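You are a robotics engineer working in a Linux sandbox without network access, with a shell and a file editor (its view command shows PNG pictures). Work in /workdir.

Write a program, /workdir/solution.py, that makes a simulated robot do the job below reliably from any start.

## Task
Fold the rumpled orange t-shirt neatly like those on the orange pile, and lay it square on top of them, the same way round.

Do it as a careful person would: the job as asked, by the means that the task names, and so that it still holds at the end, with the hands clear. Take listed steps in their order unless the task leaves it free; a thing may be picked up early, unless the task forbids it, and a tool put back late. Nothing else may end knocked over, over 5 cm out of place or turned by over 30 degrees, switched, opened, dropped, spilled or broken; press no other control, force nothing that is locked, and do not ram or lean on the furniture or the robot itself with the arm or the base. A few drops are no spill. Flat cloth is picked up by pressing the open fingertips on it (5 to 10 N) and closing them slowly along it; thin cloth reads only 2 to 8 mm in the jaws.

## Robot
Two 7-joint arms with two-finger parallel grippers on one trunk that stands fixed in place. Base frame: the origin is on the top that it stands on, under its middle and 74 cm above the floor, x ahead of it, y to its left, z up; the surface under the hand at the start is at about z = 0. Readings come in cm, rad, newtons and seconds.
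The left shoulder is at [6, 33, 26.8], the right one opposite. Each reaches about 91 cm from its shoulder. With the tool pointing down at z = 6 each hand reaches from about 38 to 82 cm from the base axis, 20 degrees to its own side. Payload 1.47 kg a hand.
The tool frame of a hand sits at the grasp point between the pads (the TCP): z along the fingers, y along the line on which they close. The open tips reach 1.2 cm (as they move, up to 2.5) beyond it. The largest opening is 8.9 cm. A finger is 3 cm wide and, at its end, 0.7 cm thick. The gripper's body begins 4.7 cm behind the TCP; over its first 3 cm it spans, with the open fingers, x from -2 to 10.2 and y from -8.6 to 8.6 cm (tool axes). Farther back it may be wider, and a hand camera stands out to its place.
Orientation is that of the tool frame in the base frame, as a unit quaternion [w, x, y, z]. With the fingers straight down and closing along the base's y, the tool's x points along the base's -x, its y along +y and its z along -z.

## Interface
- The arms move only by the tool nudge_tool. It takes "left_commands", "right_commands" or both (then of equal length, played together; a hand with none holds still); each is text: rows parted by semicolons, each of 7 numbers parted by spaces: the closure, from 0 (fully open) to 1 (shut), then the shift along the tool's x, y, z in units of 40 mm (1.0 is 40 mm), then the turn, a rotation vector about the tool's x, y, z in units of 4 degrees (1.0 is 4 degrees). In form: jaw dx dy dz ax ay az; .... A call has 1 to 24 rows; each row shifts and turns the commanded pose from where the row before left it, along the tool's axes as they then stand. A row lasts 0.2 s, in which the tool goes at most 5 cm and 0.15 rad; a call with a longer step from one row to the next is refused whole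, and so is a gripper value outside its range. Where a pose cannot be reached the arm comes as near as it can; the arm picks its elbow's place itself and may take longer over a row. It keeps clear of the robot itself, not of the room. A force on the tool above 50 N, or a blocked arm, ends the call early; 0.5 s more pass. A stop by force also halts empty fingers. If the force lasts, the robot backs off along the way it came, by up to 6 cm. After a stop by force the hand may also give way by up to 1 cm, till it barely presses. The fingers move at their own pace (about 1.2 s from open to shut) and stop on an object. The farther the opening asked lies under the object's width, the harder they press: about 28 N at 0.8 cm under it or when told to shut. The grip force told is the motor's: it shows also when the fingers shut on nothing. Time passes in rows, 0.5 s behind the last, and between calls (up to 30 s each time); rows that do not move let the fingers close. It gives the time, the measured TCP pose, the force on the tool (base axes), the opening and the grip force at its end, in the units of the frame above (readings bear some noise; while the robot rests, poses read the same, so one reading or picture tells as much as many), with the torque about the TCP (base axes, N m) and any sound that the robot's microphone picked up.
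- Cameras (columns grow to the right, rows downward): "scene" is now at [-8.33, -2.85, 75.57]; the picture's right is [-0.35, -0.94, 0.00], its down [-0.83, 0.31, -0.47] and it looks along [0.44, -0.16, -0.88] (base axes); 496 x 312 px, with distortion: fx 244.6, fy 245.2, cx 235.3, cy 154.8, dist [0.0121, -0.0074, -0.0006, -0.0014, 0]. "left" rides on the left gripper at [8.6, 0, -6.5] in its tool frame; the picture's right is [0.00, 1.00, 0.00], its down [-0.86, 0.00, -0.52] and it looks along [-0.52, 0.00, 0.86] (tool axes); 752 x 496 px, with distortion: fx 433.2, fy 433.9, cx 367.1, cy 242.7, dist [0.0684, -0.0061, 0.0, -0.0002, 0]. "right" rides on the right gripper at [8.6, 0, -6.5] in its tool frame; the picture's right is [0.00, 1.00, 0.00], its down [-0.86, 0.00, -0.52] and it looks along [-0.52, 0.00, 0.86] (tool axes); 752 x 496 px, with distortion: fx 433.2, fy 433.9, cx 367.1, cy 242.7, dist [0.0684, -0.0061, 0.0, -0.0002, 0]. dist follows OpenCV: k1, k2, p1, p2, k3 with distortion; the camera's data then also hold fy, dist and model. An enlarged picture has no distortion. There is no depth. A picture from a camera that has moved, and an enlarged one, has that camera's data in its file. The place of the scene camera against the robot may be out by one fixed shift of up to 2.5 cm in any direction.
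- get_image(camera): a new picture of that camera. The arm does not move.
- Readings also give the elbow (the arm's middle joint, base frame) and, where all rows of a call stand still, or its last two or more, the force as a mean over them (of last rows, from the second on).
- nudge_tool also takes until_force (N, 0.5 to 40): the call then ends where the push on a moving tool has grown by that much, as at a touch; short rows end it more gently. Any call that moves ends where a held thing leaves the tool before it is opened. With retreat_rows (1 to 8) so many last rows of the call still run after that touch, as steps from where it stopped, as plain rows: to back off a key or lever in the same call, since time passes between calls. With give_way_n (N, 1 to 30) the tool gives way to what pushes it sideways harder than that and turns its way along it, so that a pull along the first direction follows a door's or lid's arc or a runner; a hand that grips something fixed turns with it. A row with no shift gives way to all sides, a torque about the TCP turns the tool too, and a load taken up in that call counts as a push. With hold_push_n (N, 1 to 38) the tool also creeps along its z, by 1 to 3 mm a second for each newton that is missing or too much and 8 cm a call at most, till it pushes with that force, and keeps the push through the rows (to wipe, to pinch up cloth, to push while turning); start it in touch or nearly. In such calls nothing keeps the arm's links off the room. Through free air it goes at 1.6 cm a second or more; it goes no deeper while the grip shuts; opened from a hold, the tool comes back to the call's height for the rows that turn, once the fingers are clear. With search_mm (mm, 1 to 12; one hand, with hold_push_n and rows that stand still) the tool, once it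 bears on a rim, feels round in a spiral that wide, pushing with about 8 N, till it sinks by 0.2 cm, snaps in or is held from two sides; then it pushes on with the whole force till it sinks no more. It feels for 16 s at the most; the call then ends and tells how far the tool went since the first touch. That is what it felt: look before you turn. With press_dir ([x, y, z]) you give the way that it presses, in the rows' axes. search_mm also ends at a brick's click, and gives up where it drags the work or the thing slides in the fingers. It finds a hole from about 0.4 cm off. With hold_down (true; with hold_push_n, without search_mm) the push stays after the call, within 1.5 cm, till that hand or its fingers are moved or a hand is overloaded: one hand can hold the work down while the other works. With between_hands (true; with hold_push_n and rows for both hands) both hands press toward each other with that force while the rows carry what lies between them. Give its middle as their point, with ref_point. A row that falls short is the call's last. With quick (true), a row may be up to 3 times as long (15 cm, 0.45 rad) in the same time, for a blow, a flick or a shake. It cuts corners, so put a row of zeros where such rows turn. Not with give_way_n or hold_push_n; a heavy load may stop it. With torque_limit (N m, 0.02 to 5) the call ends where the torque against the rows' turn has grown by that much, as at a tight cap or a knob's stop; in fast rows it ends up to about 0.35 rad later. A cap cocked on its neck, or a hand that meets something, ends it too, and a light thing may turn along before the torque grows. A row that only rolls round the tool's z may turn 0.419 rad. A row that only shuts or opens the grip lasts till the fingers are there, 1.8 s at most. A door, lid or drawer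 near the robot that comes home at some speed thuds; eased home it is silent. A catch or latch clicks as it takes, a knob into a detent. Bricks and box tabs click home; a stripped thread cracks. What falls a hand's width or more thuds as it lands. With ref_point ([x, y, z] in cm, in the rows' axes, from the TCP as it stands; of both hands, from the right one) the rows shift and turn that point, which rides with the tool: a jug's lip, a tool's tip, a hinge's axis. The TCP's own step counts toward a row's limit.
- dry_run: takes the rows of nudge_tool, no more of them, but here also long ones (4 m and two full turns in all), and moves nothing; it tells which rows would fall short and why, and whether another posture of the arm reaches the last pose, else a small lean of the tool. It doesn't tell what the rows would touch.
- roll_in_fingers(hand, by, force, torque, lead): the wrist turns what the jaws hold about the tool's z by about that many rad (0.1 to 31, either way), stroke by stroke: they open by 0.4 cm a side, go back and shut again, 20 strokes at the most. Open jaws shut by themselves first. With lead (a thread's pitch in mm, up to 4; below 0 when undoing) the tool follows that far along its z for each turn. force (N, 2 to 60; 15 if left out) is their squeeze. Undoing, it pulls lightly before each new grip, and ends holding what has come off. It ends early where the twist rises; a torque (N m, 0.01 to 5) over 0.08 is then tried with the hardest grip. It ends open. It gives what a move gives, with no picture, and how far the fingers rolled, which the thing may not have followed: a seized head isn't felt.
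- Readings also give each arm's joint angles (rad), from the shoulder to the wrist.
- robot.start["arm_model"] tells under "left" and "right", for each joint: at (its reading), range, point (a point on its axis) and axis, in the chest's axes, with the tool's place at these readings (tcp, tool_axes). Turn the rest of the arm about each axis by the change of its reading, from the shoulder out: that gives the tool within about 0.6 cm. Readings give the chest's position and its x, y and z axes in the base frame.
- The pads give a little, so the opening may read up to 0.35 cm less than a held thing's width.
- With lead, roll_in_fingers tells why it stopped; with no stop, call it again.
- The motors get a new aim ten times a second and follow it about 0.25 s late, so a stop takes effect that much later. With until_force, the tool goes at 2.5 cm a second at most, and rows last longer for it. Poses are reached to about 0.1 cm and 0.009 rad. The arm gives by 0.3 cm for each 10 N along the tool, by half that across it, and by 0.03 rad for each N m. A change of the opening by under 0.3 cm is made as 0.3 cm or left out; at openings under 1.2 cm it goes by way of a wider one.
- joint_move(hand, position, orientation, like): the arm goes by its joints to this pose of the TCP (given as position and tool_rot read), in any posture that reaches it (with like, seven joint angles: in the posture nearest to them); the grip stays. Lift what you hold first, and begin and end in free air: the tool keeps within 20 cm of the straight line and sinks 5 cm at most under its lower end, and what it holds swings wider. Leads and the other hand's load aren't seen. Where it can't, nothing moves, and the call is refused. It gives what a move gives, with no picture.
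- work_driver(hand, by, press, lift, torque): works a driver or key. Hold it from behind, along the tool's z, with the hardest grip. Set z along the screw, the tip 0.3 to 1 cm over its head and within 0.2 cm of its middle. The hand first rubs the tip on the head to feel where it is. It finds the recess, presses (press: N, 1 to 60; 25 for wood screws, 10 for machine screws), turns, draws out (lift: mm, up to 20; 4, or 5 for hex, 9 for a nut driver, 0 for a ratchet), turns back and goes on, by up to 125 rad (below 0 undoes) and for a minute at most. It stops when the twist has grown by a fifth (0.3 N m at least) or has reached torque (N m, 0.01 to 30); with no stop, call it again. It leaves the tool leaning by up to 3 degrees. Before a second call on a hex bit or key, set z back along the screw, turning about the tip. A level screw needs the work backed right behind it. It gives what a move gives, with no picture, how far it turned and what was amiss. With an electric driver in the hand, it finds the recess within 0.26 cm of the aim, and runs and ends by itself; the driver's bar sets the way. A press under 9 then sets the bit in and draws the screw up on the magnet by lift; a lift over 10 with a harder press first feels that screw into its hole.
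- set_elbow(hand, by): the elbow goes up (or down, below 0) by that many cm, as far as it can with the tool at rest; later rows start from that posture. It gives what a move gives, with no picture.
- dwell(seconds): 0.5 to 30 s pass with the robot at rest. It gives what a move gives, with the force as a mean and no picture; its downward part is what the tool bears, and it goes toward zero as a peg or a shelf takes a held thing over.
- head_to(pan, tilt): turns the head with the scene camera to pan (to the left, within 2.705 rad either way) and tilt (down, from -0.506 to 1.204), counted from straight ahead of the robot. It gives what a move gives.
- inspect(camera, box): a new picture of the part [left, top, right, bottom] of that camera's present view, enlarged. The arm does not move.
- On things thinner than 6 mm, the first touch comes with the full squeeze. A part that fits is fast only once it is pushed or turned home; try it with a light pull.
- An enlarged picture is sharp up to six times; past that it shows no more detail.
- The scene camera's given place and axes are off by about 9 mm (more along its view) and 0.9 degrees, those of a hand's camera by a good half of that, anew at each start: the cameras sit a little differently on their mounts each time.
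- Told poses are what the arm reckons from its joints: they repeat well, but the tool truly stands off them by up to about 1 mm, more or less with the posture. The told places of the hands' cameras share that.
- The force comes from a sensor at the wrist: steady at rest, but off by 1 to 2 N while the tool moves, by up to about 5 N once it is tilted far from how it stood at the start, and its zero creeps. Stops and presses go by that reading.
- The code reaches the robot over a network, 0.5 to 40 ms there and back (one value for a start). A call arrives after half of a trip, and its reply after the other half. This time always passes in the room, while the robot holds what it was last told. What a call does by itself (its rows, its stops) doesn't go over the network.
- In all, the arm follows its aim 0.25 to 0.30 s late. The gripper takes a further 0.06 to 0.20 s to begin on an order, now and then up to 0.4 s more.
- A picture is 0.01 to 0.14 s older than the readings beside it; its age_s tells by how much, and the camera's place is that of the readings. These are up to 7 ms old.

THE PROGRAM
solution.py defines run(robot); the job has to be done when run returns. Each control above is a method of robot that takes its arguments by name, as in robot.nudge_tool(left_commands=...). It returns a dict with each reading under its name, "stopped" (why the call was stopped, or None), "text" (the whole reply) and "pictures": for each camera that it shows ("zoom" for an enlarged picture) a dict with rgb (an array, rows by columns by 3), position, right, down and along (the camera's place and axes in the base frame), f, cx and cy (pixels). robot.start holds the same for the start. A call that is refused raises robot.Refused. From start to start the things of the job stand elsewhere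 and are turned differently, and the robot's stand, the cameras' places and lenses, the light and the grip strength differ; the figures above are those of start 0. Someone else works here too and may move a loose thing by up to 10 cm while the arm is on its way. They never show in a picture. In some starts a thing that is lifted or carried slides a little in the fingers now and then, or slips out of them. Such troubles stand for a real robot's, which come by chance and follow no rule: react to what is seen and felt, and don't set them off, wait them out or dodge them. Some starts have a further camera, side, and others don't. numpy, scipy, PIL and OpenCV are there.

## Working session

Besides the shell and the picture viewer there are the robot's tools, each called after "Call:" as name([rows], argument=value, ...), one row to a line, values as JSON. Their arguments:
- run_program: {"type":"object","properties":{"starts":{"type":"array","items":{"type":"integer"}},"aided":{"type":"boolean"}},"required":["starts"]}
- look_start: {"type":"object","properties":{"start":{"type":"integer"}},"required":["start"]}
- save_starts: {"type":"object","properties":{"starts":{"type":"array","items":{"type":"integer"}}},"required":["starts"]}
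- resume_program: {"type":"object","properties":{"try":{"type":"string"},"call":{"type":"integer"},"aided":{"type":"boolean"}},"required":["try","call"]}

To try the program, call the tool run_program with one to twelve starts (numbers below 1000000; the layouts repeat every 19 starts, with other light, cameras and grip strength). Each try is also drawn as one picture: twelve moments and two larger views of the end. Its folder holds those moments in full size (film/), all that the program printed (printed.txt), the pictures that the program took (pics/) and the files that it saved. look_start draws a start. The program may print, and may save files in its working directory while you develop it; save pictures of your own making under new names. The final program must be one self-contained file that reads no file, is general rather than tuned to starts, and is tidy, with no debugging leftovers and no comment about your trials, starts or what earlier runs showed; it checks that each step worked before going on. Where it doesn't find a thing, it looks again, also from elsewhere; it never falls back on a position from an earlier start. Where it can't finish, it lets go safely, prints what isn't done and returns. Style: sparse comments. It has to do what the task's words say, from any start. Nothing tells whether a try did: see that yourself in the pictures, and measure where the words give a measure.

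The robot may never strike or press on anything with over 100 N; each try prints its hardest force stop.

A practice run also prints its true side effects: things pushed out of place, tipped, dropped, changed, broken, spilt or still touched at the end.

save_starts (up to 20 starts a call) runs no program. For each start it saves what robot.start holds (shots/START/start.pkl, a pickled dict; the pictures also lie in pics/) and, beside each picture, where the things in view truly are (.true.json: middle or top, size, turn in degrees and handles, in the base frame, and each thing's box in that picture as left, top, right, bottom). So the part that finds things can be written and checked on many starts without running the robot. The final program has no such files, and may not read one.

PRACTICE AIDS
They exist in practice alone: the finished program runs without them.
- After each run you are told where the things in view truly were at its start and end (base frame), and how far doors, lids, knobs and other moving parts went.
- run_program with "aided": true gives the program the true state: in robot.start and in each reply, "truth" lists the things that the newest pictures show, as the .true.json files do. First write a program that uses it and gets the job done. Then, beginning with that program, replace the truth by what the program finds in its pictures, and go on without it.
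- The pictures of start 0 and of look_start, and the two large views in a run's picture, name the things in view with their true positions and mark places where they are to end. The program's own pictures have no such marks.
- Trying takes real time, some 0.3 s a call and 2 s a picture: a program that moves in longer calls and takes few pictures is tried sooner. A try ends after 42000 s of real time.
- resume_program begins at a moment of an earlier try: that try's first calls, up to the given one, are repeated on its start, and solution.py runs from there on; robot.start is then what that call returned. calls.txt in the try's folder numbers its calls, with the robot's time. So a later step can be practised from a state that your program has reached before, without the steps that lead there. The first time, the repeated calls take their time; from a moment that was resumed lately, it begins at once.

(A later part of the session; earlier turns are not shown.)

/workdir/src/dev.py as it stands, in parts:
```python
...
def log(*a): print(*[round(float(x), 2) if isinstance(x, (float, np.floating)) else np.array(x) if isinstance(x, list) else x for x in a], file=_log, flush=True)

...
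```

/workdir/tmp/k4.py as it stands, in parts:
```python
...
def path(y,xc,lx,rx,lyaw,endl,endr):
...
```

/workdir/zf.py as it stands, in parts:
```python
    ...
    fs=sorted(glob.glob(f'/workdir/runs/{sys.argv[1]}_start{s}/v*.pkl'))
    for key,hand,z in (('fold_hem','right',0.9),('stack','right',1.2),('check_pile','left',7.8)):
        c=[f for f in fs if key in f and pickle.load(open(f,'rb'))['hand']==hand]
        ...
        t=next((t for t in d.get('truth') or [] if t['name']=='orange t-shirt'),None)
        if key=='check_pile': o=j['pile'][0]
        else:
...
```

View /workdir/tmp/m.png

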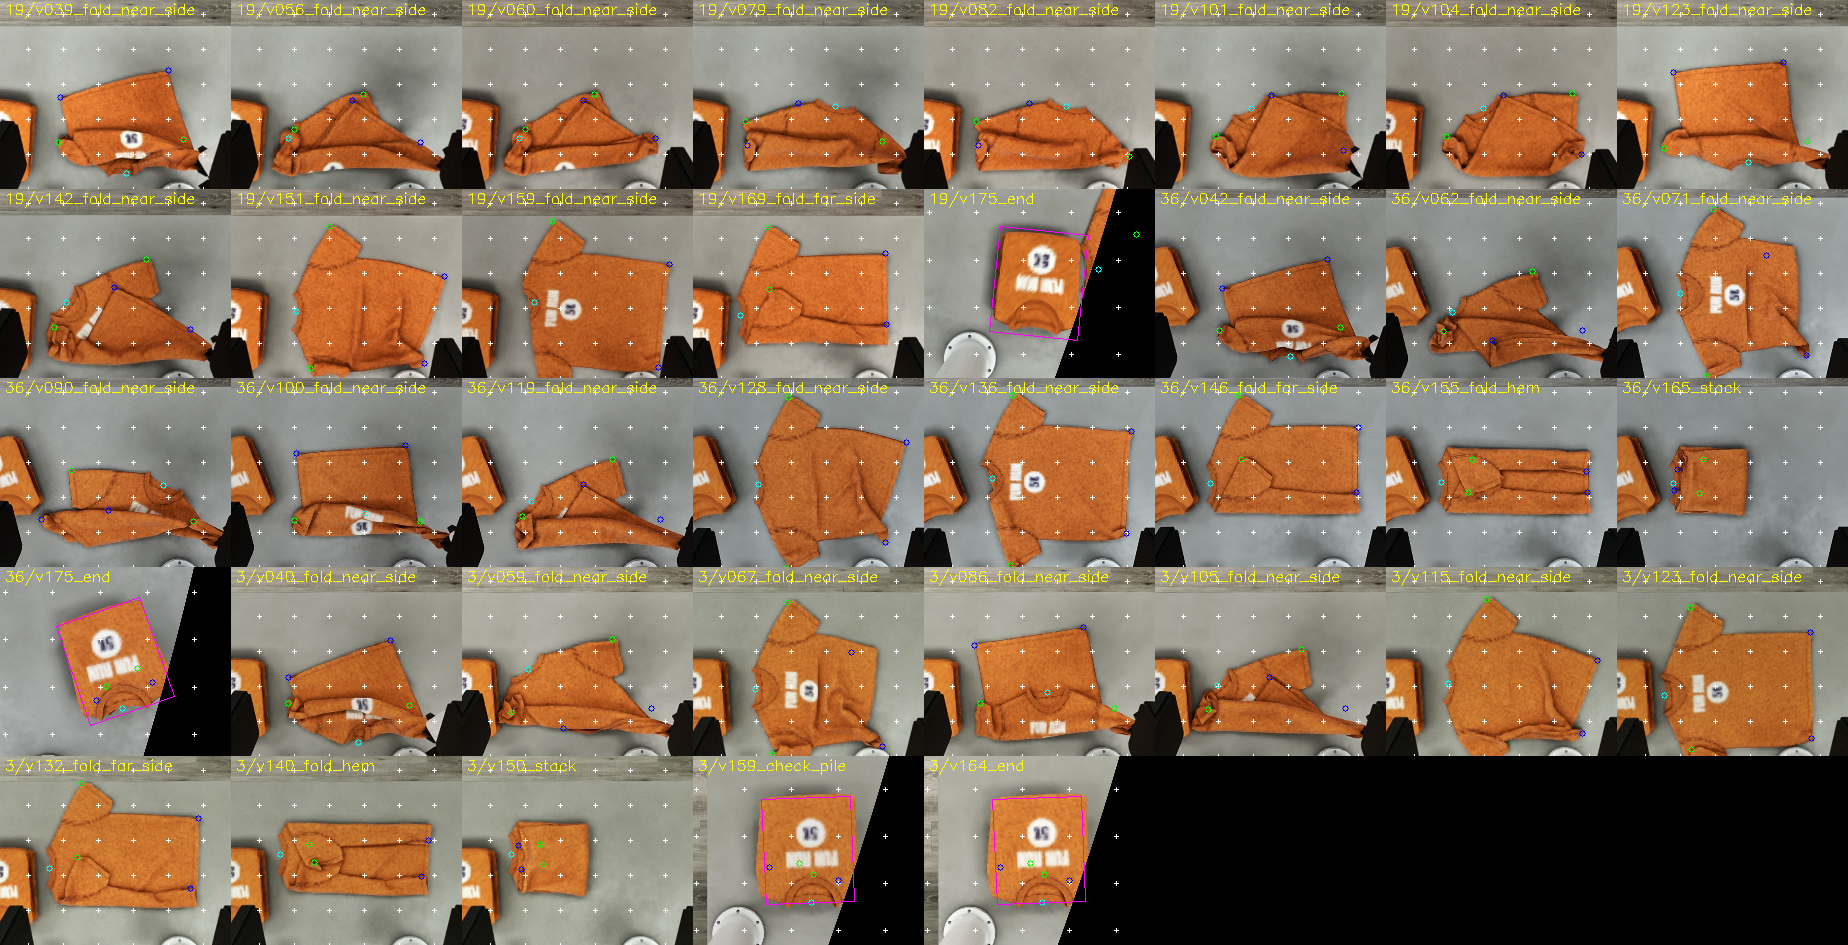

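```bash
cd /workdir; python3 ov.py 015 8 3.5 18:25 5:25 33:20; cp tmp/m.png tmp/m2.png; sed -i "s/('check_pile','left',7.8))/('_end','left',8.6))/; s/key=='check_pile'/key=='_end'/g" zf.py; python3 zf.py 015 36 3 5; sed -n '/NOTE folded \[32/,$p' runs/015_start18/log.txt | cut -c1-250 | head
```

```text
NOTE folded [32.  -0.7] 95.71 [19.4 22.7] 0.89
   #172 nudge11 t=333.7 r=6152 l[ 24.9 -13.    5.6] F[ 0.8  0.3 -0.2] w5.49 q[ 0.8  0.6  0.6  1.8 -0.6  1.3  1.8] r[ 41.5 -11.9   5.9] F[-0.6  0.   0.7] w5.53 q[ 0.4  0.2  0.   2.3  0.6  0.8 -0.2] 
   #173 nudge4 t=335.0 r=6170 l[ 25.1 -13.2   3.6] F[ 1.1  0.6 -0.4] w5.49 q[ 0.8  0.7  0.5  1.8 -0.6  1.2  1.8] r[ 41.6 -11.8   3.5] F[-0.9  0.1  0.6] w5.53 q[ 0.4  0.3  0.   2.3  0.6  0.7 -0.2] 
   #174 nudge2 t=336.0 r=6188 l[ 25.1 -13.3   3.4] F[2.  0.6 2.4] w5.49 q[ 0.8  0.7  0.5  1.8 -0.6  1.2  1.8] r[ 41.5 -11.8   3.4] F[-0.7 -0.8  4.7] w5.56 q[ 0.4  0.3  0.   2.3  0.6  0.7 -0.2] 
   #175 nudge5 t=337.6 r=6224 l[ 24.7 -10.6   3. ] F[ 0.6 -0.1  9.3] w0.8 q[ 0.8  0.6  0.5  1.9 -0.6  1.1  1.8] r[41.3 -9.   2.9] F[ 0.2 -1.6 11.3] w0.73 q[ 0.4  0.3  0.1  2.3  0.6  0.7 -0.2] 
   #176 nudge13 t=340.7 r=6305 l[18.6 24.7 30.7] F[ 1.4  0.3 -0.8] w0.63 q[ 0.9 -0.9 -0.4  2.5  0.   1.9 -0.3] r[26.9 11.4 30.7] F[-0.7  0.6 -0.1] w0.59 q[0.8 0.2 0.1 1.6 0.3 1.5 1.9] 
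stack -> FAIL t=341 hem [[25.7, 13.9, 10.9], [19.2, 25.7, 9.9]] sleeves [[21.2, 16.7, 12.8], [20.6, 19.3, 13.6]] neck [17.9, 20.2, 7.9] open 0.1 top 30.5
TIME UP
```

View /workdir/tmp/m2.png

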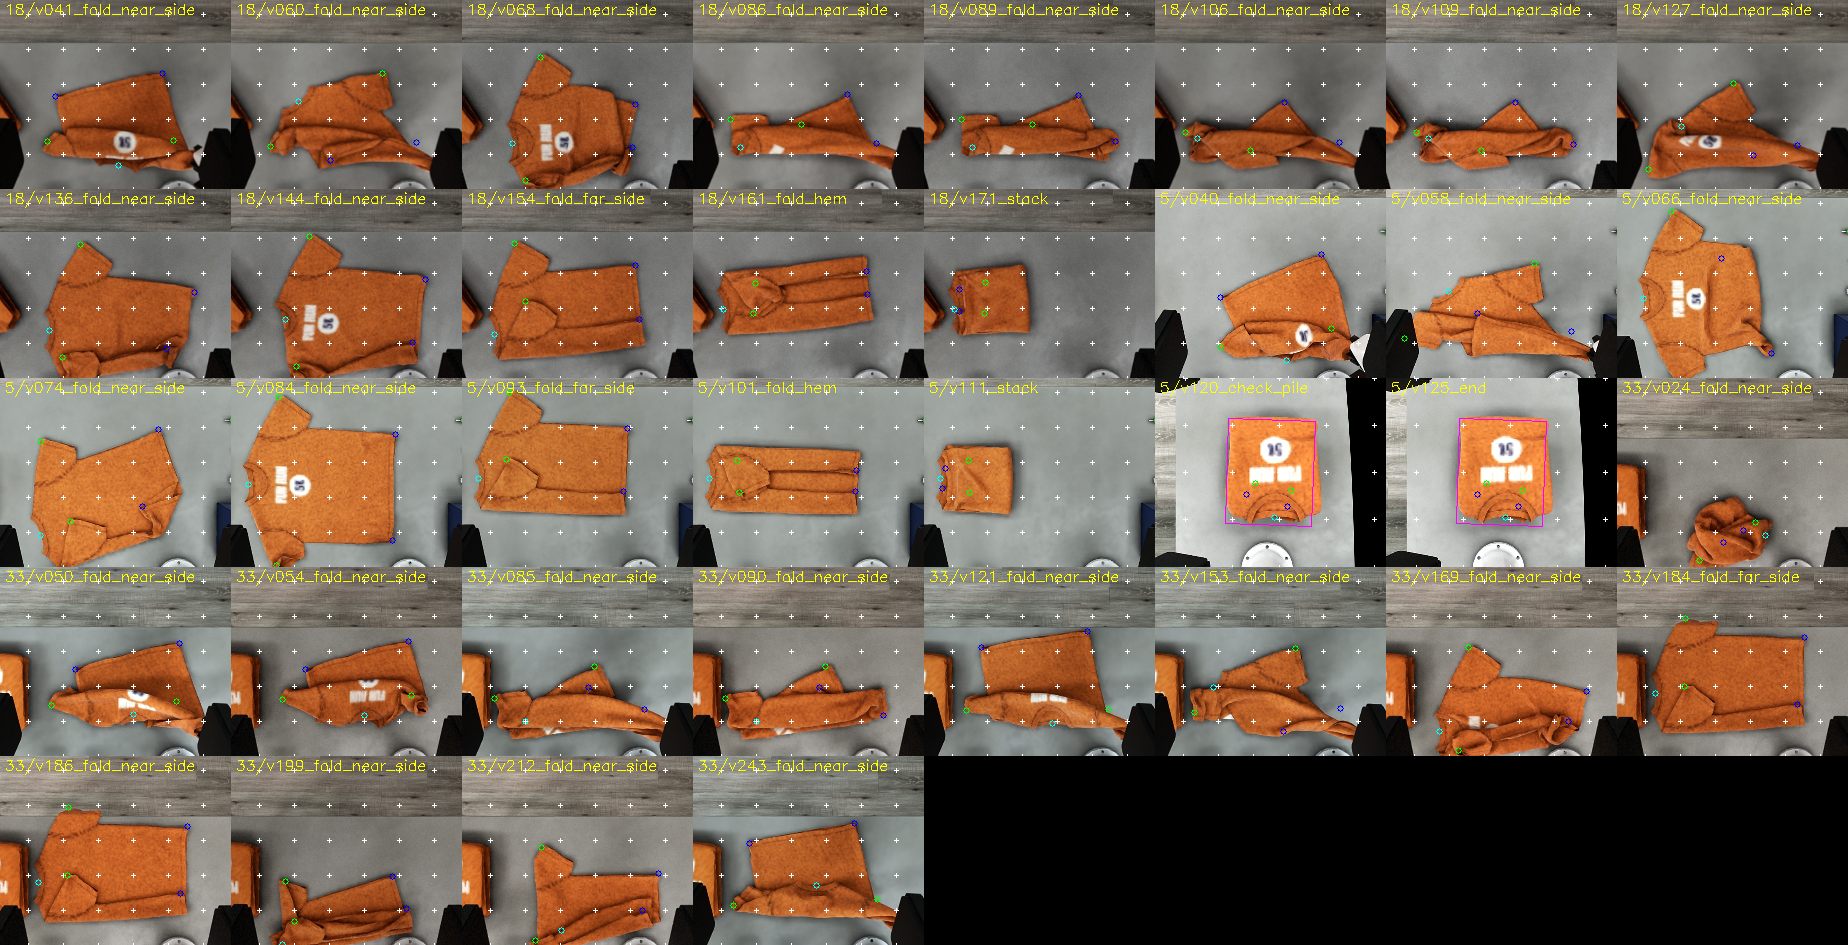

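View /workdir/tmp/m.png

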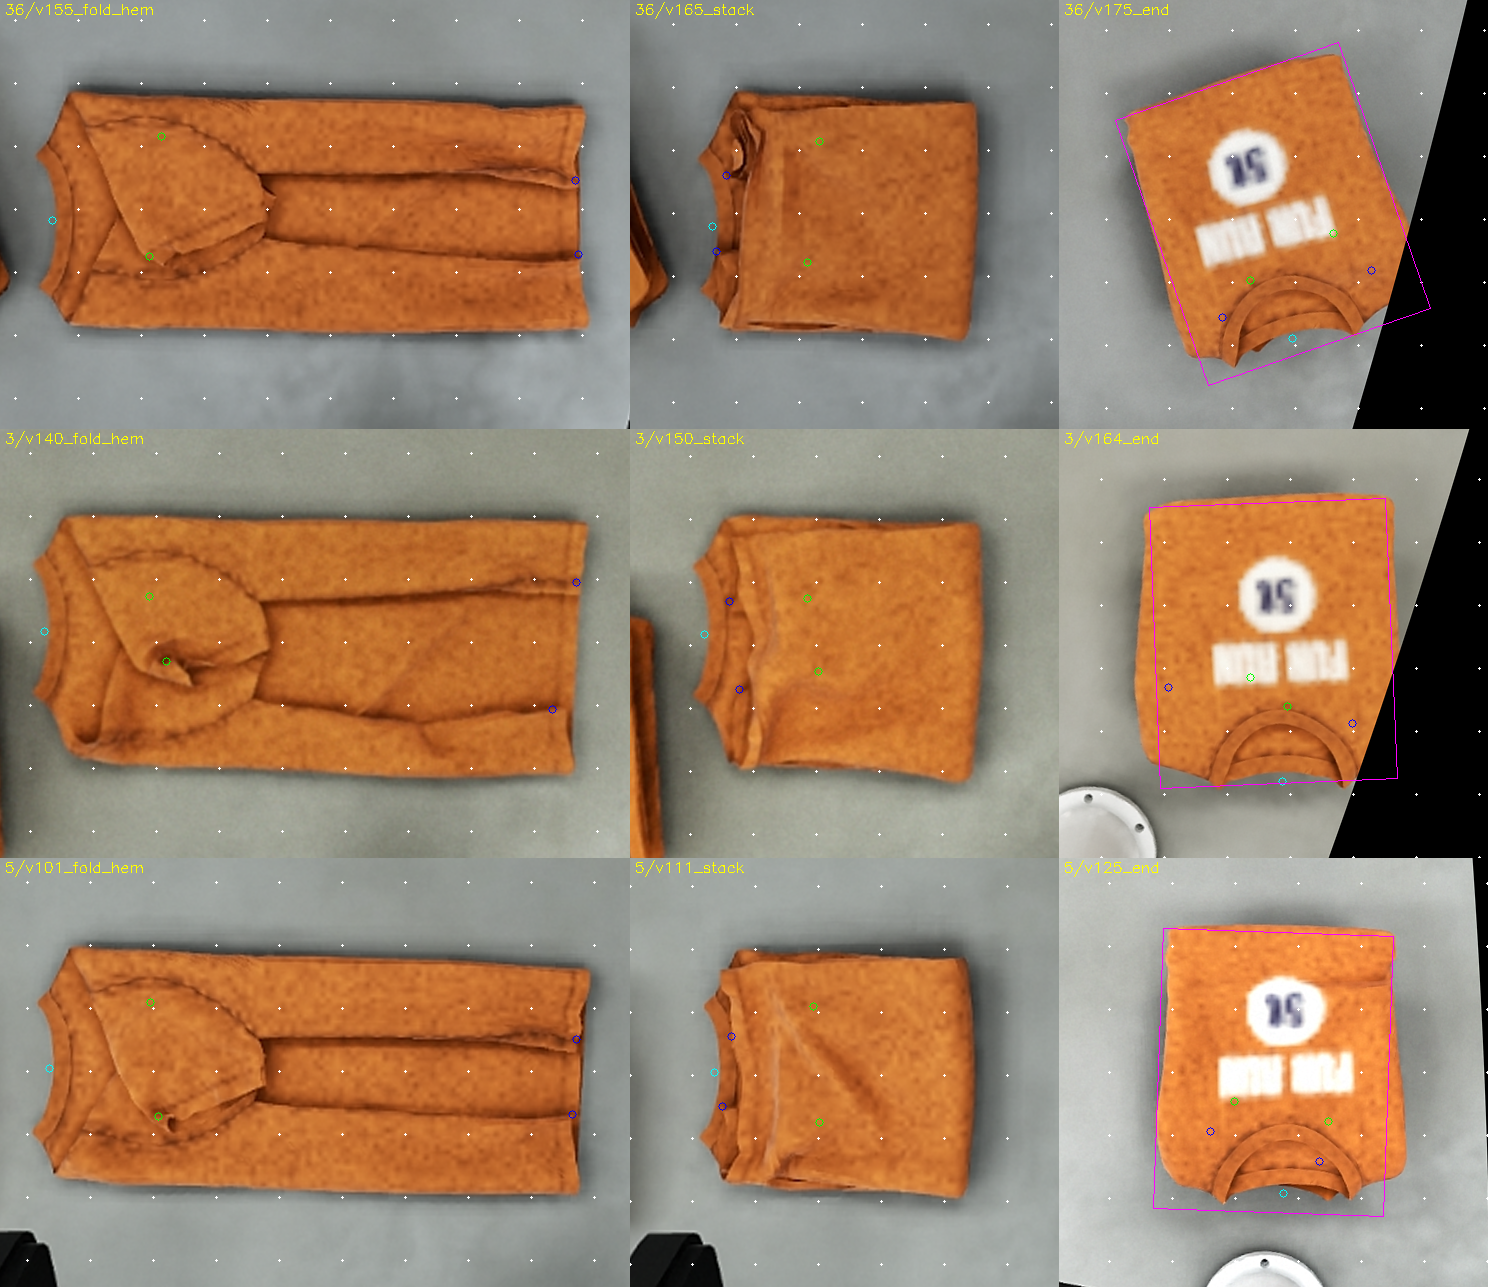

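```bash
cd /workdir; for s in 36 3 5; do grep "^TRUTH" runs/015_start$s/log.txt | cut -c1-420; grep "fold_hem ->\|stack ->" runs/015_start$s/log.txt | cut -c1-220; done; grep -- "->" runs/015_start5/log.txt | cut -c1-34 | tr '\n' ';'; echo; grep -h "short\|sound\|thud\|stopped\|REFUSED" runs/015_start*/log.txt | sed 's/ l\[.*q\[[^]]*\]//' | cut -c1-220 | head -30
```

```text
TRUTH [{'name': 'orange t-shirt', 'centre': [36.6, 17.3, 7.7], 'corners': [[48.1, 11.5, 8.2], [43.1, 29.0, 7.4], [23.8, 24.0, 6.8], [29.1, 5.1, 7.6]], 'top_z': 10.1, 'own_corners': [[30.9, 9.0, 6.5], [27.2, 20.8, 6.4], [33.9, 12.0, 8.6], [30.1, 18.6, 7.1]], 'lies_open': 0.29, 'neck': [25.5, 15.3, 6.4]}
fold_hem ->  t=319 hem [[38.0, 0.8, 1.0], [32.0, 1.6, 1.3]] sleeves [[40.7, -6.6, 0.5], [31.1, -5.6, 1.4]] neck [34.0, 1.9, 0.2] open 0.27 top 3.5
stack ->  t=341 hem [[30.9, 9.0, 6.5], [27.2, 20.8, 6.4]] sleeves [[33.9, 12.0, 8.6], [30.1, 18.6, 7.1]] neck [25.5, 15.3, 6.4] open 0.29 top 10.1
TRUTH [{'name': 'orange t-shirt', 'centre': [28.3, 16.7, 7.5], 'corners': [[38.4, 7.0, 7.8], [37.2, 26.8, 7.9], [17.1, 26.4, 7.4], [16.8, 6.8, 6.8]], 'top_z': 9.2, 'own_corners': [[20.6, 10.1, 7.1], [23.5, 24.7, 7.8], [22.0, 15.3, 7.4], [24.3, 18.2, 6.7]], 'lies_open': 0.33, 'neck': [16.0, 15.7, 6.4]}
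fold_hem ->  t=292 hem [[38.5, 1.9, 0.7], [31.5, 1.1, 1.8]] sleeves [[38.8, -4.3, 0.7], [33.0, -5.2, 2.8]] neck [35.9, 3.9, 0.2] open 0.29 top 3.9
stack ->  t=313 hem [[20.6, 10.1, 7.1], [23.5, 24.7, 7.8]] sleeves [[22.0, 15.3, 7.4], [24.3, 18.2, 6.7]] neck [16.0, 15.7, 6.4] open 0.33 top 9.2
TRUTH [{'name': 'orange t-shirt', 'centre': [31.6, 31.6, 7.5], 'corners': [[40.9, 22.4, 7.3], [41.2, 40.7, 7.9], [20.7, 40.0, 7.5], [21.9, 21.5, 6.8]], 'top_z': 9.7, 'own_corners': [[22.9, 28.3, 7.2], [25.3, 37.0, 8.1], [26.1, 27.6, 8.0], [27.7, 35.1, 7.8]], 'lies_open': 0.28, 'neck': [20.4, 31.2, 6.4]}
fold_hem ->  t=207 hem [[38.1, 11.9, 0.4], [32.5, 12.6, 1.4]] sleeves [[40.5, 5.4, 0.8], [31.3, 4.9, 1.8]] neck [35.2, 13.2, 0.2] open 0.27 top 3.8
stack ->  t=226 hem [[22.9, 28.3, 7.2], [25.3, 37.0, 8.1]] sleeves [[26.1, 27.6, 8.0], [27.7, 35.1, 7.8]] neck [20.4, 31.2, 6.4] open 0.28 top 9.7
survey ->  t=18 hem [[31.5, -6.0, ;take_tip ->  t=32 hem [[31.5, -6.0;lay_out ->  t=55 hem [[45.4, -29.7;lay_by_lowest ->  t=55 hem [[45.4,;shake_out ->  t=69 hem [[38.6, -25;lay_out ->  t=91 hem [[23.4, -35.0;lay_by_lowest ->  t=91 hem [[23.4,;lay_by_side ->  t=109 hem [[19.7, ;lay_by_side ->  t=128 hem [[49.1, ;lay_by_side ->  t=147 hem [[19.5, ;lay_by_side ->  t=172 hem [[49.7, ;fold_near_side ->  t=177 hem [[49.;fold_far_side ->  t=191 hem [[37.5;fold_hem ->  t=207 hem [[38.1, 11.;stack ->  t=226 hem [[22.9, 28.3, ;check_pile ->  t=230 hem [[22.9, 2;
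   #112 nudge8 t=214.1 r=4218 stopped in row 2 (right hand): the arm was blocked (forearm on something outside); the commanded pose is now t
```

View /workdir/runs/015_start5/film.png

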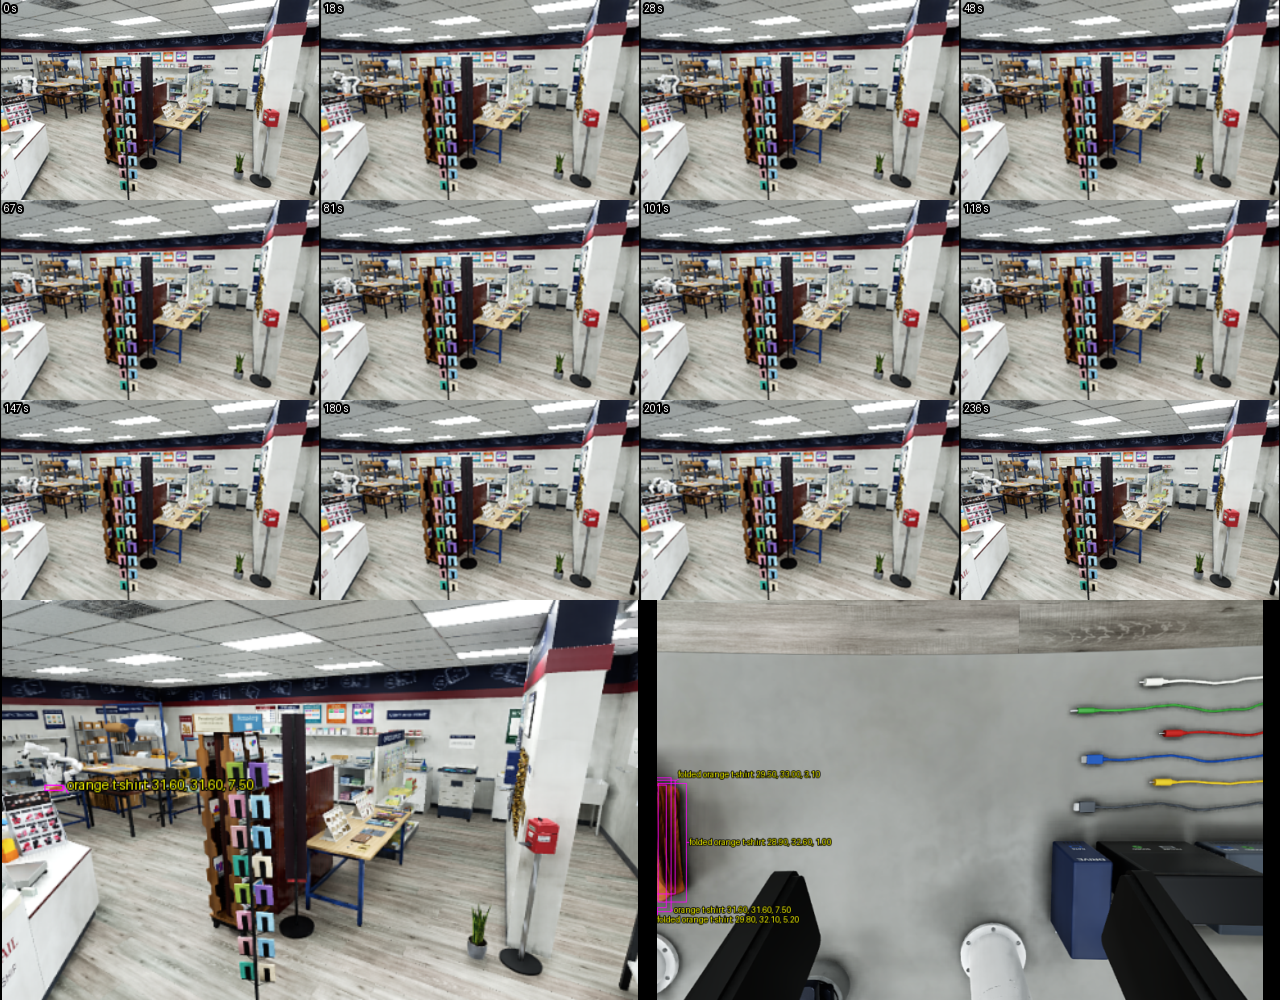

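```bash
cd /workdir; grep -l "blocked" runs/01[2345]*/log.txt; grep -h -B7 -A5 "blocked" runs/015_start*/log.txt | cut -c1-300 | sed 's/ F\[[^]]*\]//g'; grep -n "^112\|^ *112" -A1 runs/015_start5/calls.txt | cut -c1-300
```

```text
runs/012_start0/log.txt
runs/012_start9/log.txt
runs/015_start3/log.txt
   #106 nudge13 t=200.7 r=3908 l[ 40.4 -25.6   4.8] w4.41 q[ 0.9  1.   0.2  1.1 -0.2  1.1 -1.3] r[ 23.4 -35.5  16.4] w0.23 q[-0.7 -1.   0.5  2.9  0.4  1.4  0.5] 
   #107 nudge4 t=202.1 r=3937 l[ 40.2 -25.7   2.6] w4.41 q[ 0.9  1.   0.2  1.2 -0.2  1.  -1.3] r[ 23.4 -35.5  16.4] w0.23 q[-0.7 -1.   0.5  2.9  0.4  1.4  0.5] 
   #108 nudge2 t=203.0 r=3959 l[ 40.2 -25.8   2.6] w4.43 q[ 0.9  1.   0.2  1.2 -0.2  1.  -1.3] r[ 23.4 -35.5  16.4] w0.23 q[-0.7 -1.   0.5  2.9  0.4  1.4  0.5] 
   #109 nudge5 t=204.6 r=3998 l[ 38.9 -24.1   2.7] w0.17 q[ 0.9  0.9  0.2  1.3 -0.2  0.9 -1.3] r[ 23.4 -35.5  16.4] w0.23 q[-0.7 -1.   0.5  2.9  0.4  1.4  0.5] 
   #110 nudge14 t=208.0 r=4074 l[57.5 -5.3 54.1] w0.17 q[ 0.7  0.4  0.   0.9 -0.3  1.4 -0.8] r[ 57.6 -35.4  45.4] w0.23 q[-1.3 -0.2  1.1  1.6  0.3  1.3  1.3] 
   #111 nudge15 t=212.3 r=4174 l[12.3 -5.3 14.2] w0.17 q[ 1.2 -0.1  0.1  2.4  0.4  1.  -0.6] r[ 19.7 -35.6  11.3] w0.23 q[-2.6  1.   2.4  3.  -0.5  1.4  1.9] 
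lay_by_side ->  t=212 hem [[37.3, -42.4, 0.7], [19.2, -36.4, 9.8]] sleeves [[11.7, -4.0, 11.4], [54.6, -10.7, 0.7]] neck [30.6, 0.1, 0.2] open 0.79 top 12.6
   #112 nudge8 t=214.1 r=4218 l[12.3 -5.4 13.9] w0.17 q[ 1.1 -0.1  0.1  2.4  0.4  1.  -0.6] r[ 19.8 -35.8  11.1] w0.23 q[-2.1  1.9  2.   2.9 -0.9  2.1  2.5] stopped in row 2 (right hand): the arm was blocked (forearm on something outside); the commanded pose is now t
   #113 nudge8 t=217.3 r=4278 l[37.3 34.2 44.4] w8.88 q[ 0.5 -0.7 -0.3  2.  -0.2  1.6  0. ] r[ 40.1 -15.1  55.3] w8.84 q[-1.6  0.5  2.6  1.6 -0.6  1.8  0.9] 
   #114 joint1 t=221.0 r=4289 l[37.3 34.1 44.4] w8.88 q[ 0.5 -0.7 -0.3  2.  -0.2  1.6  0. ] r[ 40.  -15.   55.3] w8.84 q[ 0.4 -0.4  0.1  1.6 -0.1  1.6  0.5] 
NOTE far side 0.3 0.1 33.57 6
NOTE print 0.0
   #116 nudge11 t=224.1 r=4300 l[ 54.2 -12.6   4.9] w4.43 q[ 0.8  0.9 -0.1  1.3  0.1  1.  -1.1] r[ 38.3 -41.5   4.8] w4.43 q[-0.2 -0.1 -0.1  2.7 -0.   0.5  1.7] 
112:112 214.4 s nudge_tool
113-113 215.7 s nudge_tool
```

```bash
cd /workdir; cat > rq.py <<'E'
import sys,re
f,a,b=sys.argv[1],int(sys.argv[2]),int(sys.argv[3]); h=sys.argv[4] if len(sys.argv)>4 else 'r'; on=False; last=None
for l in open(f'/workdir/runs/{f}/log.txt'):
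    m=re.match(r'\s+#(\d+) (\w+) t=(\S+).* l(\[.*?\]) F\[.*?\] w(\S+) q(\[.*?\]) r(\[.*?\]) F\[.*?\] w(\S+) q(\[.*?\])(.*)',l)
    if m:
        on=a<=int(m[1])<=b; cur=m.group(7,8,9) if h=='r' else m.group(4,5,6)
        if on and cur[::2]!=last: print(m[1],m[2],*cur,m[10][:60])
        last=cur[::2]
    elif on and '->' in l: print('  ',l.split('hem')[0])
E
python3 rq.py 015_start3 66 114; python3 - <<'E'
import re,glob,numpy as np
for f in sorted(glob.glob('/workdir/runs/01[35]*/log.txt')):
    out=[]
    for l in open(f):
        m=re.match(r'\s+#(\d+) (\w+) t=(\S+).* l(\[.*?\]) F\[.*?\] w(\S+) q(\[.*?\]) r(\[.*?\]) F\[.*?\] w(\S+) q(\[.*?\])(.*)',l)
        if m:
            for h,k in (('L',6),('R',9)):
                q=np.array(m[k][1:-1].split(),float)
                if abs(q[2])>0.95: out.append(f"{h}{m[1]}:{q[2]}")
    print(f.split('/')[-2],*out)
E
```

```text
66 nudge8 [ 40.  -15.   55.2] 8.88 [-0.3 -0.5  0.5  1.6  0.2  1.6  0.3]  
68 nudge5 [ 38.  -26.   30.5] 8.88 [-0.3 -0.6  0.4  2.3  0.2  1.4  0. ]  
69 joint1 [ 38.  -26.   30.5] 8.88 [-0.3 -0.6  0.4  2.3  0.2  1.4 -0. ]  
70 nudge10 [ 53.6 -10.4   5.4] 5.35 [-0.1  0.5  0.5  2.  -0.4  0.7 -1. ]  
71 nudge4 [ 53.6 -10.4   3. ] 5.35 [-0.   0.5  0.5  2.  -0.4  0.7 -0.9]  
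72 nudge2 [ 53.6 -10.4   2.7] 5.35 [-0.   0.6  0.5  2.  -0.4  0.7 -0.9]  
73 nudge2 [ 53.7 -10.4   2.5] 5.4 [-0.   0.6  0.5  2.  -0.4  0.7 -0.9]  
74 nudge5 [ 51.1 -10.6   2.8] 0.36 [-0.   0.5  0.5  2.1 -0.4  0.6 -0.9]  
   take_tip ->  t=130 
75 nudge10 [47.7 -3.5 55.9] 0.32 [ 0.   0.1  0.8  1.  -0.2  1.7 -0.8]  
76 nudge16 [ 24.9 -46.1  19.3] 0.32 [-0.7 -0.9  0.1  2.8  0.1  1.2 -0.2]  
82 nudge12 [ 57.7 -44.1  48.3] 0.36 [-0.6 -0.   0.4  1.4  0.1  1.4  0.1]  
83 nudge19 [ 23.6 -35.4  16.2] 0.36 [-0.7 -1.   0.6  2.9  0.4  1.4  0.5]  
   lay_out ->  t=154 
   lay_by_lowest ->  t=154 
87 nudge8 [ 23.6 -36.4  11.9] 3.63 [-0.6 -0.9  0.5  3.   0.4  1.2  0.6]  
88 nudge9 [ 45.4 -28.7   4.8] 4.43 [-0.5  0.1  0.6  2.5 -0.1  0.5  0.1]  
89 nudge4 [ 45.6 -28.6   2.6] 4.51 [-0.5  0.2  0.5  2.5 -0.2  0.5  0.1]  
90 nudge5 [ 45.3 -26.6   2.8] 0.23 [-0.4  0.2  0.5  2.5 -0.3  0.5  0.2]  
91 nudge10 [ 37.8 -30.6  49.9] 0.23 [-0.5 -0.6  0.3  1.8  0.2  1.8 -0.3]  
   shake_out ->  t=169 
93 nudge8 [47.7 -3.4 56.3] 0.23 [-0.1  0.2  1.   1.  -0.3  1.7  0.1]  
94 nudge16 [ 24.8 -46.2  19.6] 0.23 [-0.7 -0.9  0.1  2.8  0.1  1.2 -0.2]  
97 nudge4 [ 24.8 -46.3  19.6] 0.23 [-0.7 -0.9  0.1  2.8  0.1  1.2 -0.2]  
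100 nudge12 [ 57.8 -44.3  48.3] 0.23 [-0.6 -0.   0.4  1.4  0.1  1.4  0.1]  
101 nudge19 [ 23.4 -35.5  16.4] 0.23 [-0.7 -1.   0.5  2.9  0.4  1.4  0.5]  
   lay_out ->  t=194 
   lay_by_lowest ->  t=194 
110 nudge14 [ 57.6 -35.4  45.4] 0.23 [-1.3 -0.2  1.1  1.6  0.3  1.3  1.3]  
111 nudge15 [ 19.7 -35.6  11.3] 0.23 [-2.6  1.   2.4  3.  -0.5  1.4  1.9]  
   lay_by_side ->  t=212 
112 nudge8 [ 19.8 -35.8  11.1] 0.23 [-2.1  1.9  2.   2.9 -0.9  2.1  2.5]  stopped in row 2 (right hand): the arm was blocked (forearm
113 nudge8 [ 40.1 -15.1  55.3] 8.84 [-1.6  0.5  2.6  1.6 -0.6  1.8  0.9]  
114 joint1 [ 40.  -15.   55.3] 8.84 [ 0.4 -0.4  0.1  1.6 -0.1  1.6  0.5]  
013_start0 L127:1.2 L129:1.2 L131:2.4 L133:2.6 L136:2.2 L137:2.3 L138:2.3 L139:2.2
013_start12 R26:1.1 R27:1.2 R28:1.2 R29:1.2 R30:1.1 R31:1.2 L53:1.0 L61:1.2 R86:1.8 R87:1.9 R88:1.9 R89:1.9 R90:1.4
013_start14 R138:1.8 R140:1.1 L147:2.6 L148:2.6 L149:2.6 L150:2.6
013_start16 L58:1.7 L81:-1.1 L82:-1.2 L99:1.7
013_start2 L48:1.1 L78:1.0 L80:1.0 L82:1.7 L132:-1.1 L138:-2.7 R158:1.1 L160:1.0 R160:1.3 L167:2.2 L168:2.2 L169:2.2 L170:2.2
013_start4 L82:1.7 L121:1.3
015_start18 R25:1.1 R26:1.0 R27:1.0 R28:1.0 R29:1.0 R30:1.0 R48:1.0 R49:1.0 L50:1.0 L58:1.1 L151:-1.0
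015_start19 R26:1.0
015_start3 R25:1.2 R26:1.0 R27:1.0 R28:1.0 R29:1.1 R93:1.0 R110:1.1 R111:2.4 R112:2.0 R113:2.6 L137:-1.3 L138:-2.7 L141:2.4 L142:2.4 L143:2.4 L144:2.4 L145:1.1 L146:1.0 L151:2.1 L152:2.2 L153:2.2 L154:2.2
015_start33 R26:1.0 R27:1.0 R28:1.0 R29:1.0 L223:1.2 L234:1.0 L240:1.1
015_start36 R26:2.0 R27:2.1 R28:2.2 R29:2.2 R30:2.1 R31:1.1 L38:1.1 L39:1.1 L40:1.2 R49:1.0 R50:1.0 L58:1.1 L59:1.1 L60:1.7 R66:1.3 L156:2.4 L157:2.4 L158:2.4 L159:2.4 L160:1.1 L166:2.2 L167:2.2 L168:2.2 L169:2.2
015_start5 L79:-1.9 L80:-2.0 L81:-2.6 L117:-1.7 L118:-1.5
```

```bash
cd /workdir; cat > tmp/q1.py <<'E'
import re,glob,sys,numpy as np
sys.path.insert(0,'/workdir'); import kin
np.set_printoptions(precision=1,suppress=True,linewidth=250)
def calls(f):
    out=[]
    for l in open(f):
        m=re.match(r'\s+#(\d+) (\w+) t=(\S+).* l(\[.*?\]) F\[.*?\] w(\S+) q(\[.*?\]) r(\[.*?\]) F\[.*?\] w(\S+) q(\[.*?\])(.*)',l)
        A=lambda s:np.array(s[1:-1].split(),float)
        if m: out.append(dict(n=int(m[1]),kind=m[2],t=float(m[3]),left=(A(m[4]),A(m[6]),float(m[5])),right=(A(m[7]),A(m[9]),float(m[8])),tag=[]))
        elif '->' in l and out: out[-1]['tag'].append(l.split()[0])
    return out
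def sw(h,q):
    x,R,P,A=kin.ARM[h].fk(q); s=np.array([6,33 if h=='left' else -33,26.8]); w=P[4]-s
    n=np.array([-w[1],w[0],0]); n/=np.linalg.norm(n); return (P[3]-s)@n,P[3]
if __name__=='__main__':
  for f in sorted(glob.glob('/workdir/runs/01[35]*/log.txt')):
    C=calls(f)
    for i,c in enumerate(C):
        if 'lay_by_side' in c['tag']:
            first=C[i-5]['right'][2]<1
            print(f.split('/')[-2].ljust(12),c['n'],'F' if first else ' ',' | '.join(' '.join('%s%+3.0f'%(str(C[j][h][1][:3]).replace('  ',' '),sw(h,C[j][h][1])[0]) for j in (i-2,i-1,i)) for h in ('right','left')))
E
python3 tmp/q1.py
```

```text
013_start0   89 F [-0.5 -0.9 0.3] +9 [-0.7 -0.1 0.6] +2 [-0.6 -0.9 0.5]+13 | [0.9 1. 0.2] +2 [ 0.7 0.2 -0. ] -0 [ 1.2 -0.1 0.1] -0
013_start0   101   [-1. -0.2 0.9] +5 [-0.8 -0.1 0.7] +2 [-0.7 -0.8 0.6]+13 | [ 0.9 0.9 -0.1] -1 [ 0.9 0.3 -0.2] -1 [ 1.4 -0. -0.1] -0
013_start14  104 F [-0.2 -0.9 0.1] +4 [-0.4 -0.5 0.3] +6 [-0.3 -0.9 0.2] +8 | [0.6 1. 0.7] +8 [0.2 0.1 0.7] +1 [ 0.7 -0.3 0.5] -4
013_start14  116   [-0.7 -0.5 0.6] +8 [-0.4 -0.5 0.3] +6 [-0.3 -0.8 0.3] +7 | [0.6 0.6 0.4] +5 [0.5 0.1 0.4] +1 [ 0.9 -0.2 0.3] -2
013_start16  65 F [-0.1 -0.9 -0. ] +0 [-0.2 -0.1 0.2] +1 [-0.1 -0.8 0.1] +3 | [0.9 1. 0.2] +2 [ 0.7 0.2 -0. ] -0 [ 1.2 -0.2 0. ] -0
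013_start16  73   [-0.3 -0.1 0.5] +1 [-0.2 -0.1 0.2] +1 [-0.1 -0.8 0.1] +3 | [ 1.  0.4 -0.3] -3 [ 1.  0.3 -0.4] -2 [ 1.6 -0.2 -0.4] +2
013_start16  81   [-0.  0.1 0.1] -0 [-0.1 -0.1 0.1] +0 [-0. -0.8 0.1] +3 | [ 1.4 0.4 -0.6] -6 [ 1.3 0.3 -0.8] -3 [ 2.4 -0.4 -1.1]+10
013_start2   96 F [-0.4 -0.9 0.3] +9 [-0.6 0.1 0.6] -1 [-0.5 -0.5 0.6] +8 | [0.9 0.9 0.2] +2 [ 0.7 0.3 -0.1] -0 [1.1 0. 0.1] -0
013_start2   108   [-0.7 0.3 0.8] -6 [-0.7 0.1 0.7] -1 [-0.5 -0.5 0.6] +8 | [ 0.8 0.8 -0.2] -2 [ 0.9 0.3 -0.3] -1 [ 1.4 0. -0.1] -0
013_start2   120   [-0.6 0.1 0.5] -1 [-0.6 0.1 0.6] -1 [-0.5 -0.5 0.6] +8 | [ 0.9 0.9 -0.3] -4 [ 1.  0.3 -0.5] -2 [ 1.7 0. -0.5] -0
013_start2   132   [-0.5 0.2 0.4] -2 [-0.5 0.1 0.6] -1 [-0.4 -0.5 0.5] +7 | [ 1.1 0.9 -0.6] -7 [ 1.2 0.4 -0.9] -4 [ 2.3 0.2 -1.1] -5
015_start18  65 F [-0.6 -1.  0.5]+16 [-1.1 -0.5 0.8]+11 [-0.3 -1.  0.4]+14 | [0.9 1. 0.2] +2 [0.7 0.2 0. ] -0 [ 1.2 -0.3 -0. ] -0
015_start18  133 F [-0.5 -0.9 0.4]+12 [-0.8 -0.4 0.7] +8 [-0.4 -1.  0.5]+16 | [0.9 0.7 0.1] +1 [ 0.8 0.2 -0. ] -0 [ 1.3 -0.3 -0.1] +1
015_start18  141   [-0.5 -0.2 0.5] +3 [-0.5 -0.3 0.4] +4 [-0.3 -1.  0.4]+14 | [ 1.  0.6 -0.2] -2 [ 1.  0.2 -0.4] -1 [ 1.6 -0.3 -0.3] +3
015_start18  149   [-0.5 -0.  0.4] +0 [-0.4 -0.3 0.4] +4 [-0.2 -0.8 0.4]+10 | [ 1.2 0.7 -0.5] -6 [ 1.3 0.3 -0.7] -3 [ 2.1 -0.4 -0.8] +9
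015_start19  148 F [-0.3 -0.9 0.2] +6 [-0.5 -0.1 0.4] +1 [-0.5 -0.8 0.3] +7 | [0.9 1. 0.2] +2 [0.7 0.3 0. ] -0 [ 1.1 -0.1 0.1] -0
015_start19  156   [-0.6 -0.  0.4] +0 [-0.5 -0.1 0.4] +1 [-0.5 -0.8 0.3] +7 | [ 0.8 0.8 -0.1] -1 [ 0.8 0.3 -0.1] -0 [ 1.3 -0.1 -0.1] +0
015_start19  165   [-0.6 0.1 0.4] -1 [-0.6 -0.1 0.5] +1 [-0.5 -0.8 0.3] +7 | [ 1.  0.8 -0.3] -4 [ 1.  0.4 -0.5] -2 [ 1.6 -0.1 -0.4] +1
015_start3   64 F [-0.6 -0.9 0.4]+12 [-0.9 -0.1 0.8] +2 [-0.7 -0.9 0.6]+15 | [0.9 1. 0.2] +2 [0.7 0.3 0. ] -0 [ 1.1 -0.1 0.1] -0
015_start3   111 F [-0.7 -1.  0.5]+16 [-1.3 -0.2 1.1] +5 [-2.6 1.  2.4]-20 | [0.9 0.9 0.2] +2 [0.7 0.4 0. ] -0 [ 1.2 -0.1 0.1] -0
015_start3   120   [-0.2 -0.1 -0.1] -0 [-0. -0.1 -0. ] +0 [-0.1 -0.8 -0.1] -3 | [ 0.8 0.8 -0.1] -1 [ 0.8 0.3 -0.1] -0 [ 1.3 -0.1 -0.1] +0
015_start3   128   [-0.  0.1 -0. ] +0 [-0. -0.1 -0. ] +0 [-0.1 -0.7 -0.1] -2 | [ 1.  0.7 -0.3] -4 [ 1.  0.4 -0.5] -2 [ 1.6 -0.1 -0.4] +1
015_start33  164 F [-0.4 -0.9 0.2] +7 [-0.6 -0.5 0.4] +8 [-0.4 -1.  0.3]+13 | [0.9 0.8 0.2] +2 [0.8 0.2 0.1] +0 [ 1.2 -0.3 0. ] -0
015_start33  177   [-0.6 -0.4 0.5] +6 [-0.6 -0.5 0.4] +8 [-0.4 -0.8 0.5]+12 | [ 1.  0.5 -0.1] -1 [ 0.9 0.2 -0.1] -0 [ 1.3 -0.2 -0.1] +1
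015_start33  194   [-0.6 0.1 0.6] -2 [-0.6 -0.5 0.4] +8 [-0.4 -1.  0.3]+13 | [ 1.1 0.5 -0.3] -3 [ 1.1 0.2 -0.3] -1 [ 1.6 -0.3 -0.3] +3
015_start33  206   [-0.2 -0.4 0.7] +7 [-0.5 -0.5 0.4] +8 [-0.4 -1.  0.3]+13 | [ 1.6 0.1 -0.6] -2 [ 1.3 0.2 -0.6] -2 [ 2. -0.4 -0.7] +8
015_start36  67 F [-0.8 -1.  0.5]+16 [-1.2 0.2 1.3] -4 [-0.8 -0.5 0.6] +8 | [0.9 0.9 0.2] +2 [0.7 0.4 0. ] -0 [1.1 0.1 0.2] +1
015_start36  125 F [-0.1 -0.9 -0.1] -3 [-0.1 0.1 0.1] -0 [-0.3 -0.5 -0.1] -1 | [0.9 0.9 0.2] +2 [0.7 0.4 0. ] -0 [1. 0.1 0.3] +1
015_start36  133   [-0.3 0.2 0.1] -1 [-0.2 0.1 0.1] -0 [-0.3 -0.5 -0. ] +0 | [ 0.7 0.9 -0. ] -0 [ 0.8 0.4 -0.1] -0 [1.2 0.1 0.1] +0
015_start36  142   [-0.2 0.2 0.1] -1 [-0.2 0.1 0.1] -0 [-0.3 -0.4 0. ] +0 | [ 0.8 0.9 -0.1] -1 [ 0.9 0.5 -0.3] -1 [ 1.3 0.2 -0. ] -0
015_start5   63 F [-0.1 -0.9 0. ] +0 [-0.2 0.1 0.4] -1 [ 0.1 -0.5 0.5] +7 | [0.9 0.9 0.2] +2 [0.5 0.3 0. ] -0 [ 1.2 -0.2 -0. ] -0
015_start5   71   [0.1 0.2 0.3] -2 [0. 0.1 0.1] -0 [ 0.3 -0.5 0.3] +4 | [ 1.  0.3 -0.4] -3 [ 0.8 0.3 -0.5] -2 [ 1.7 -0.2 -0.5] +3
015_start5   79   [ 0.3 0.2 -0.2] +1 [ 0.2 0.1 -0.1] +0 [ 0.5 -0.5 -0. ] +0 | [ 1.3 0.5 -0.6] -7 [ 1.1 0.4 -0.9] -4 [ 3.1 0.6 -1.9]-16
015_start5   89   [-0.  0.2 0.2] -1 [-0.  0.1 0.2] -0 [ 0.2 -0.5 0.2] +3 | [0.3 0.7 0.3] +4 [0.3 0.3 0.3] +1 [ 0.9 -0.1 0.3] -1
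```

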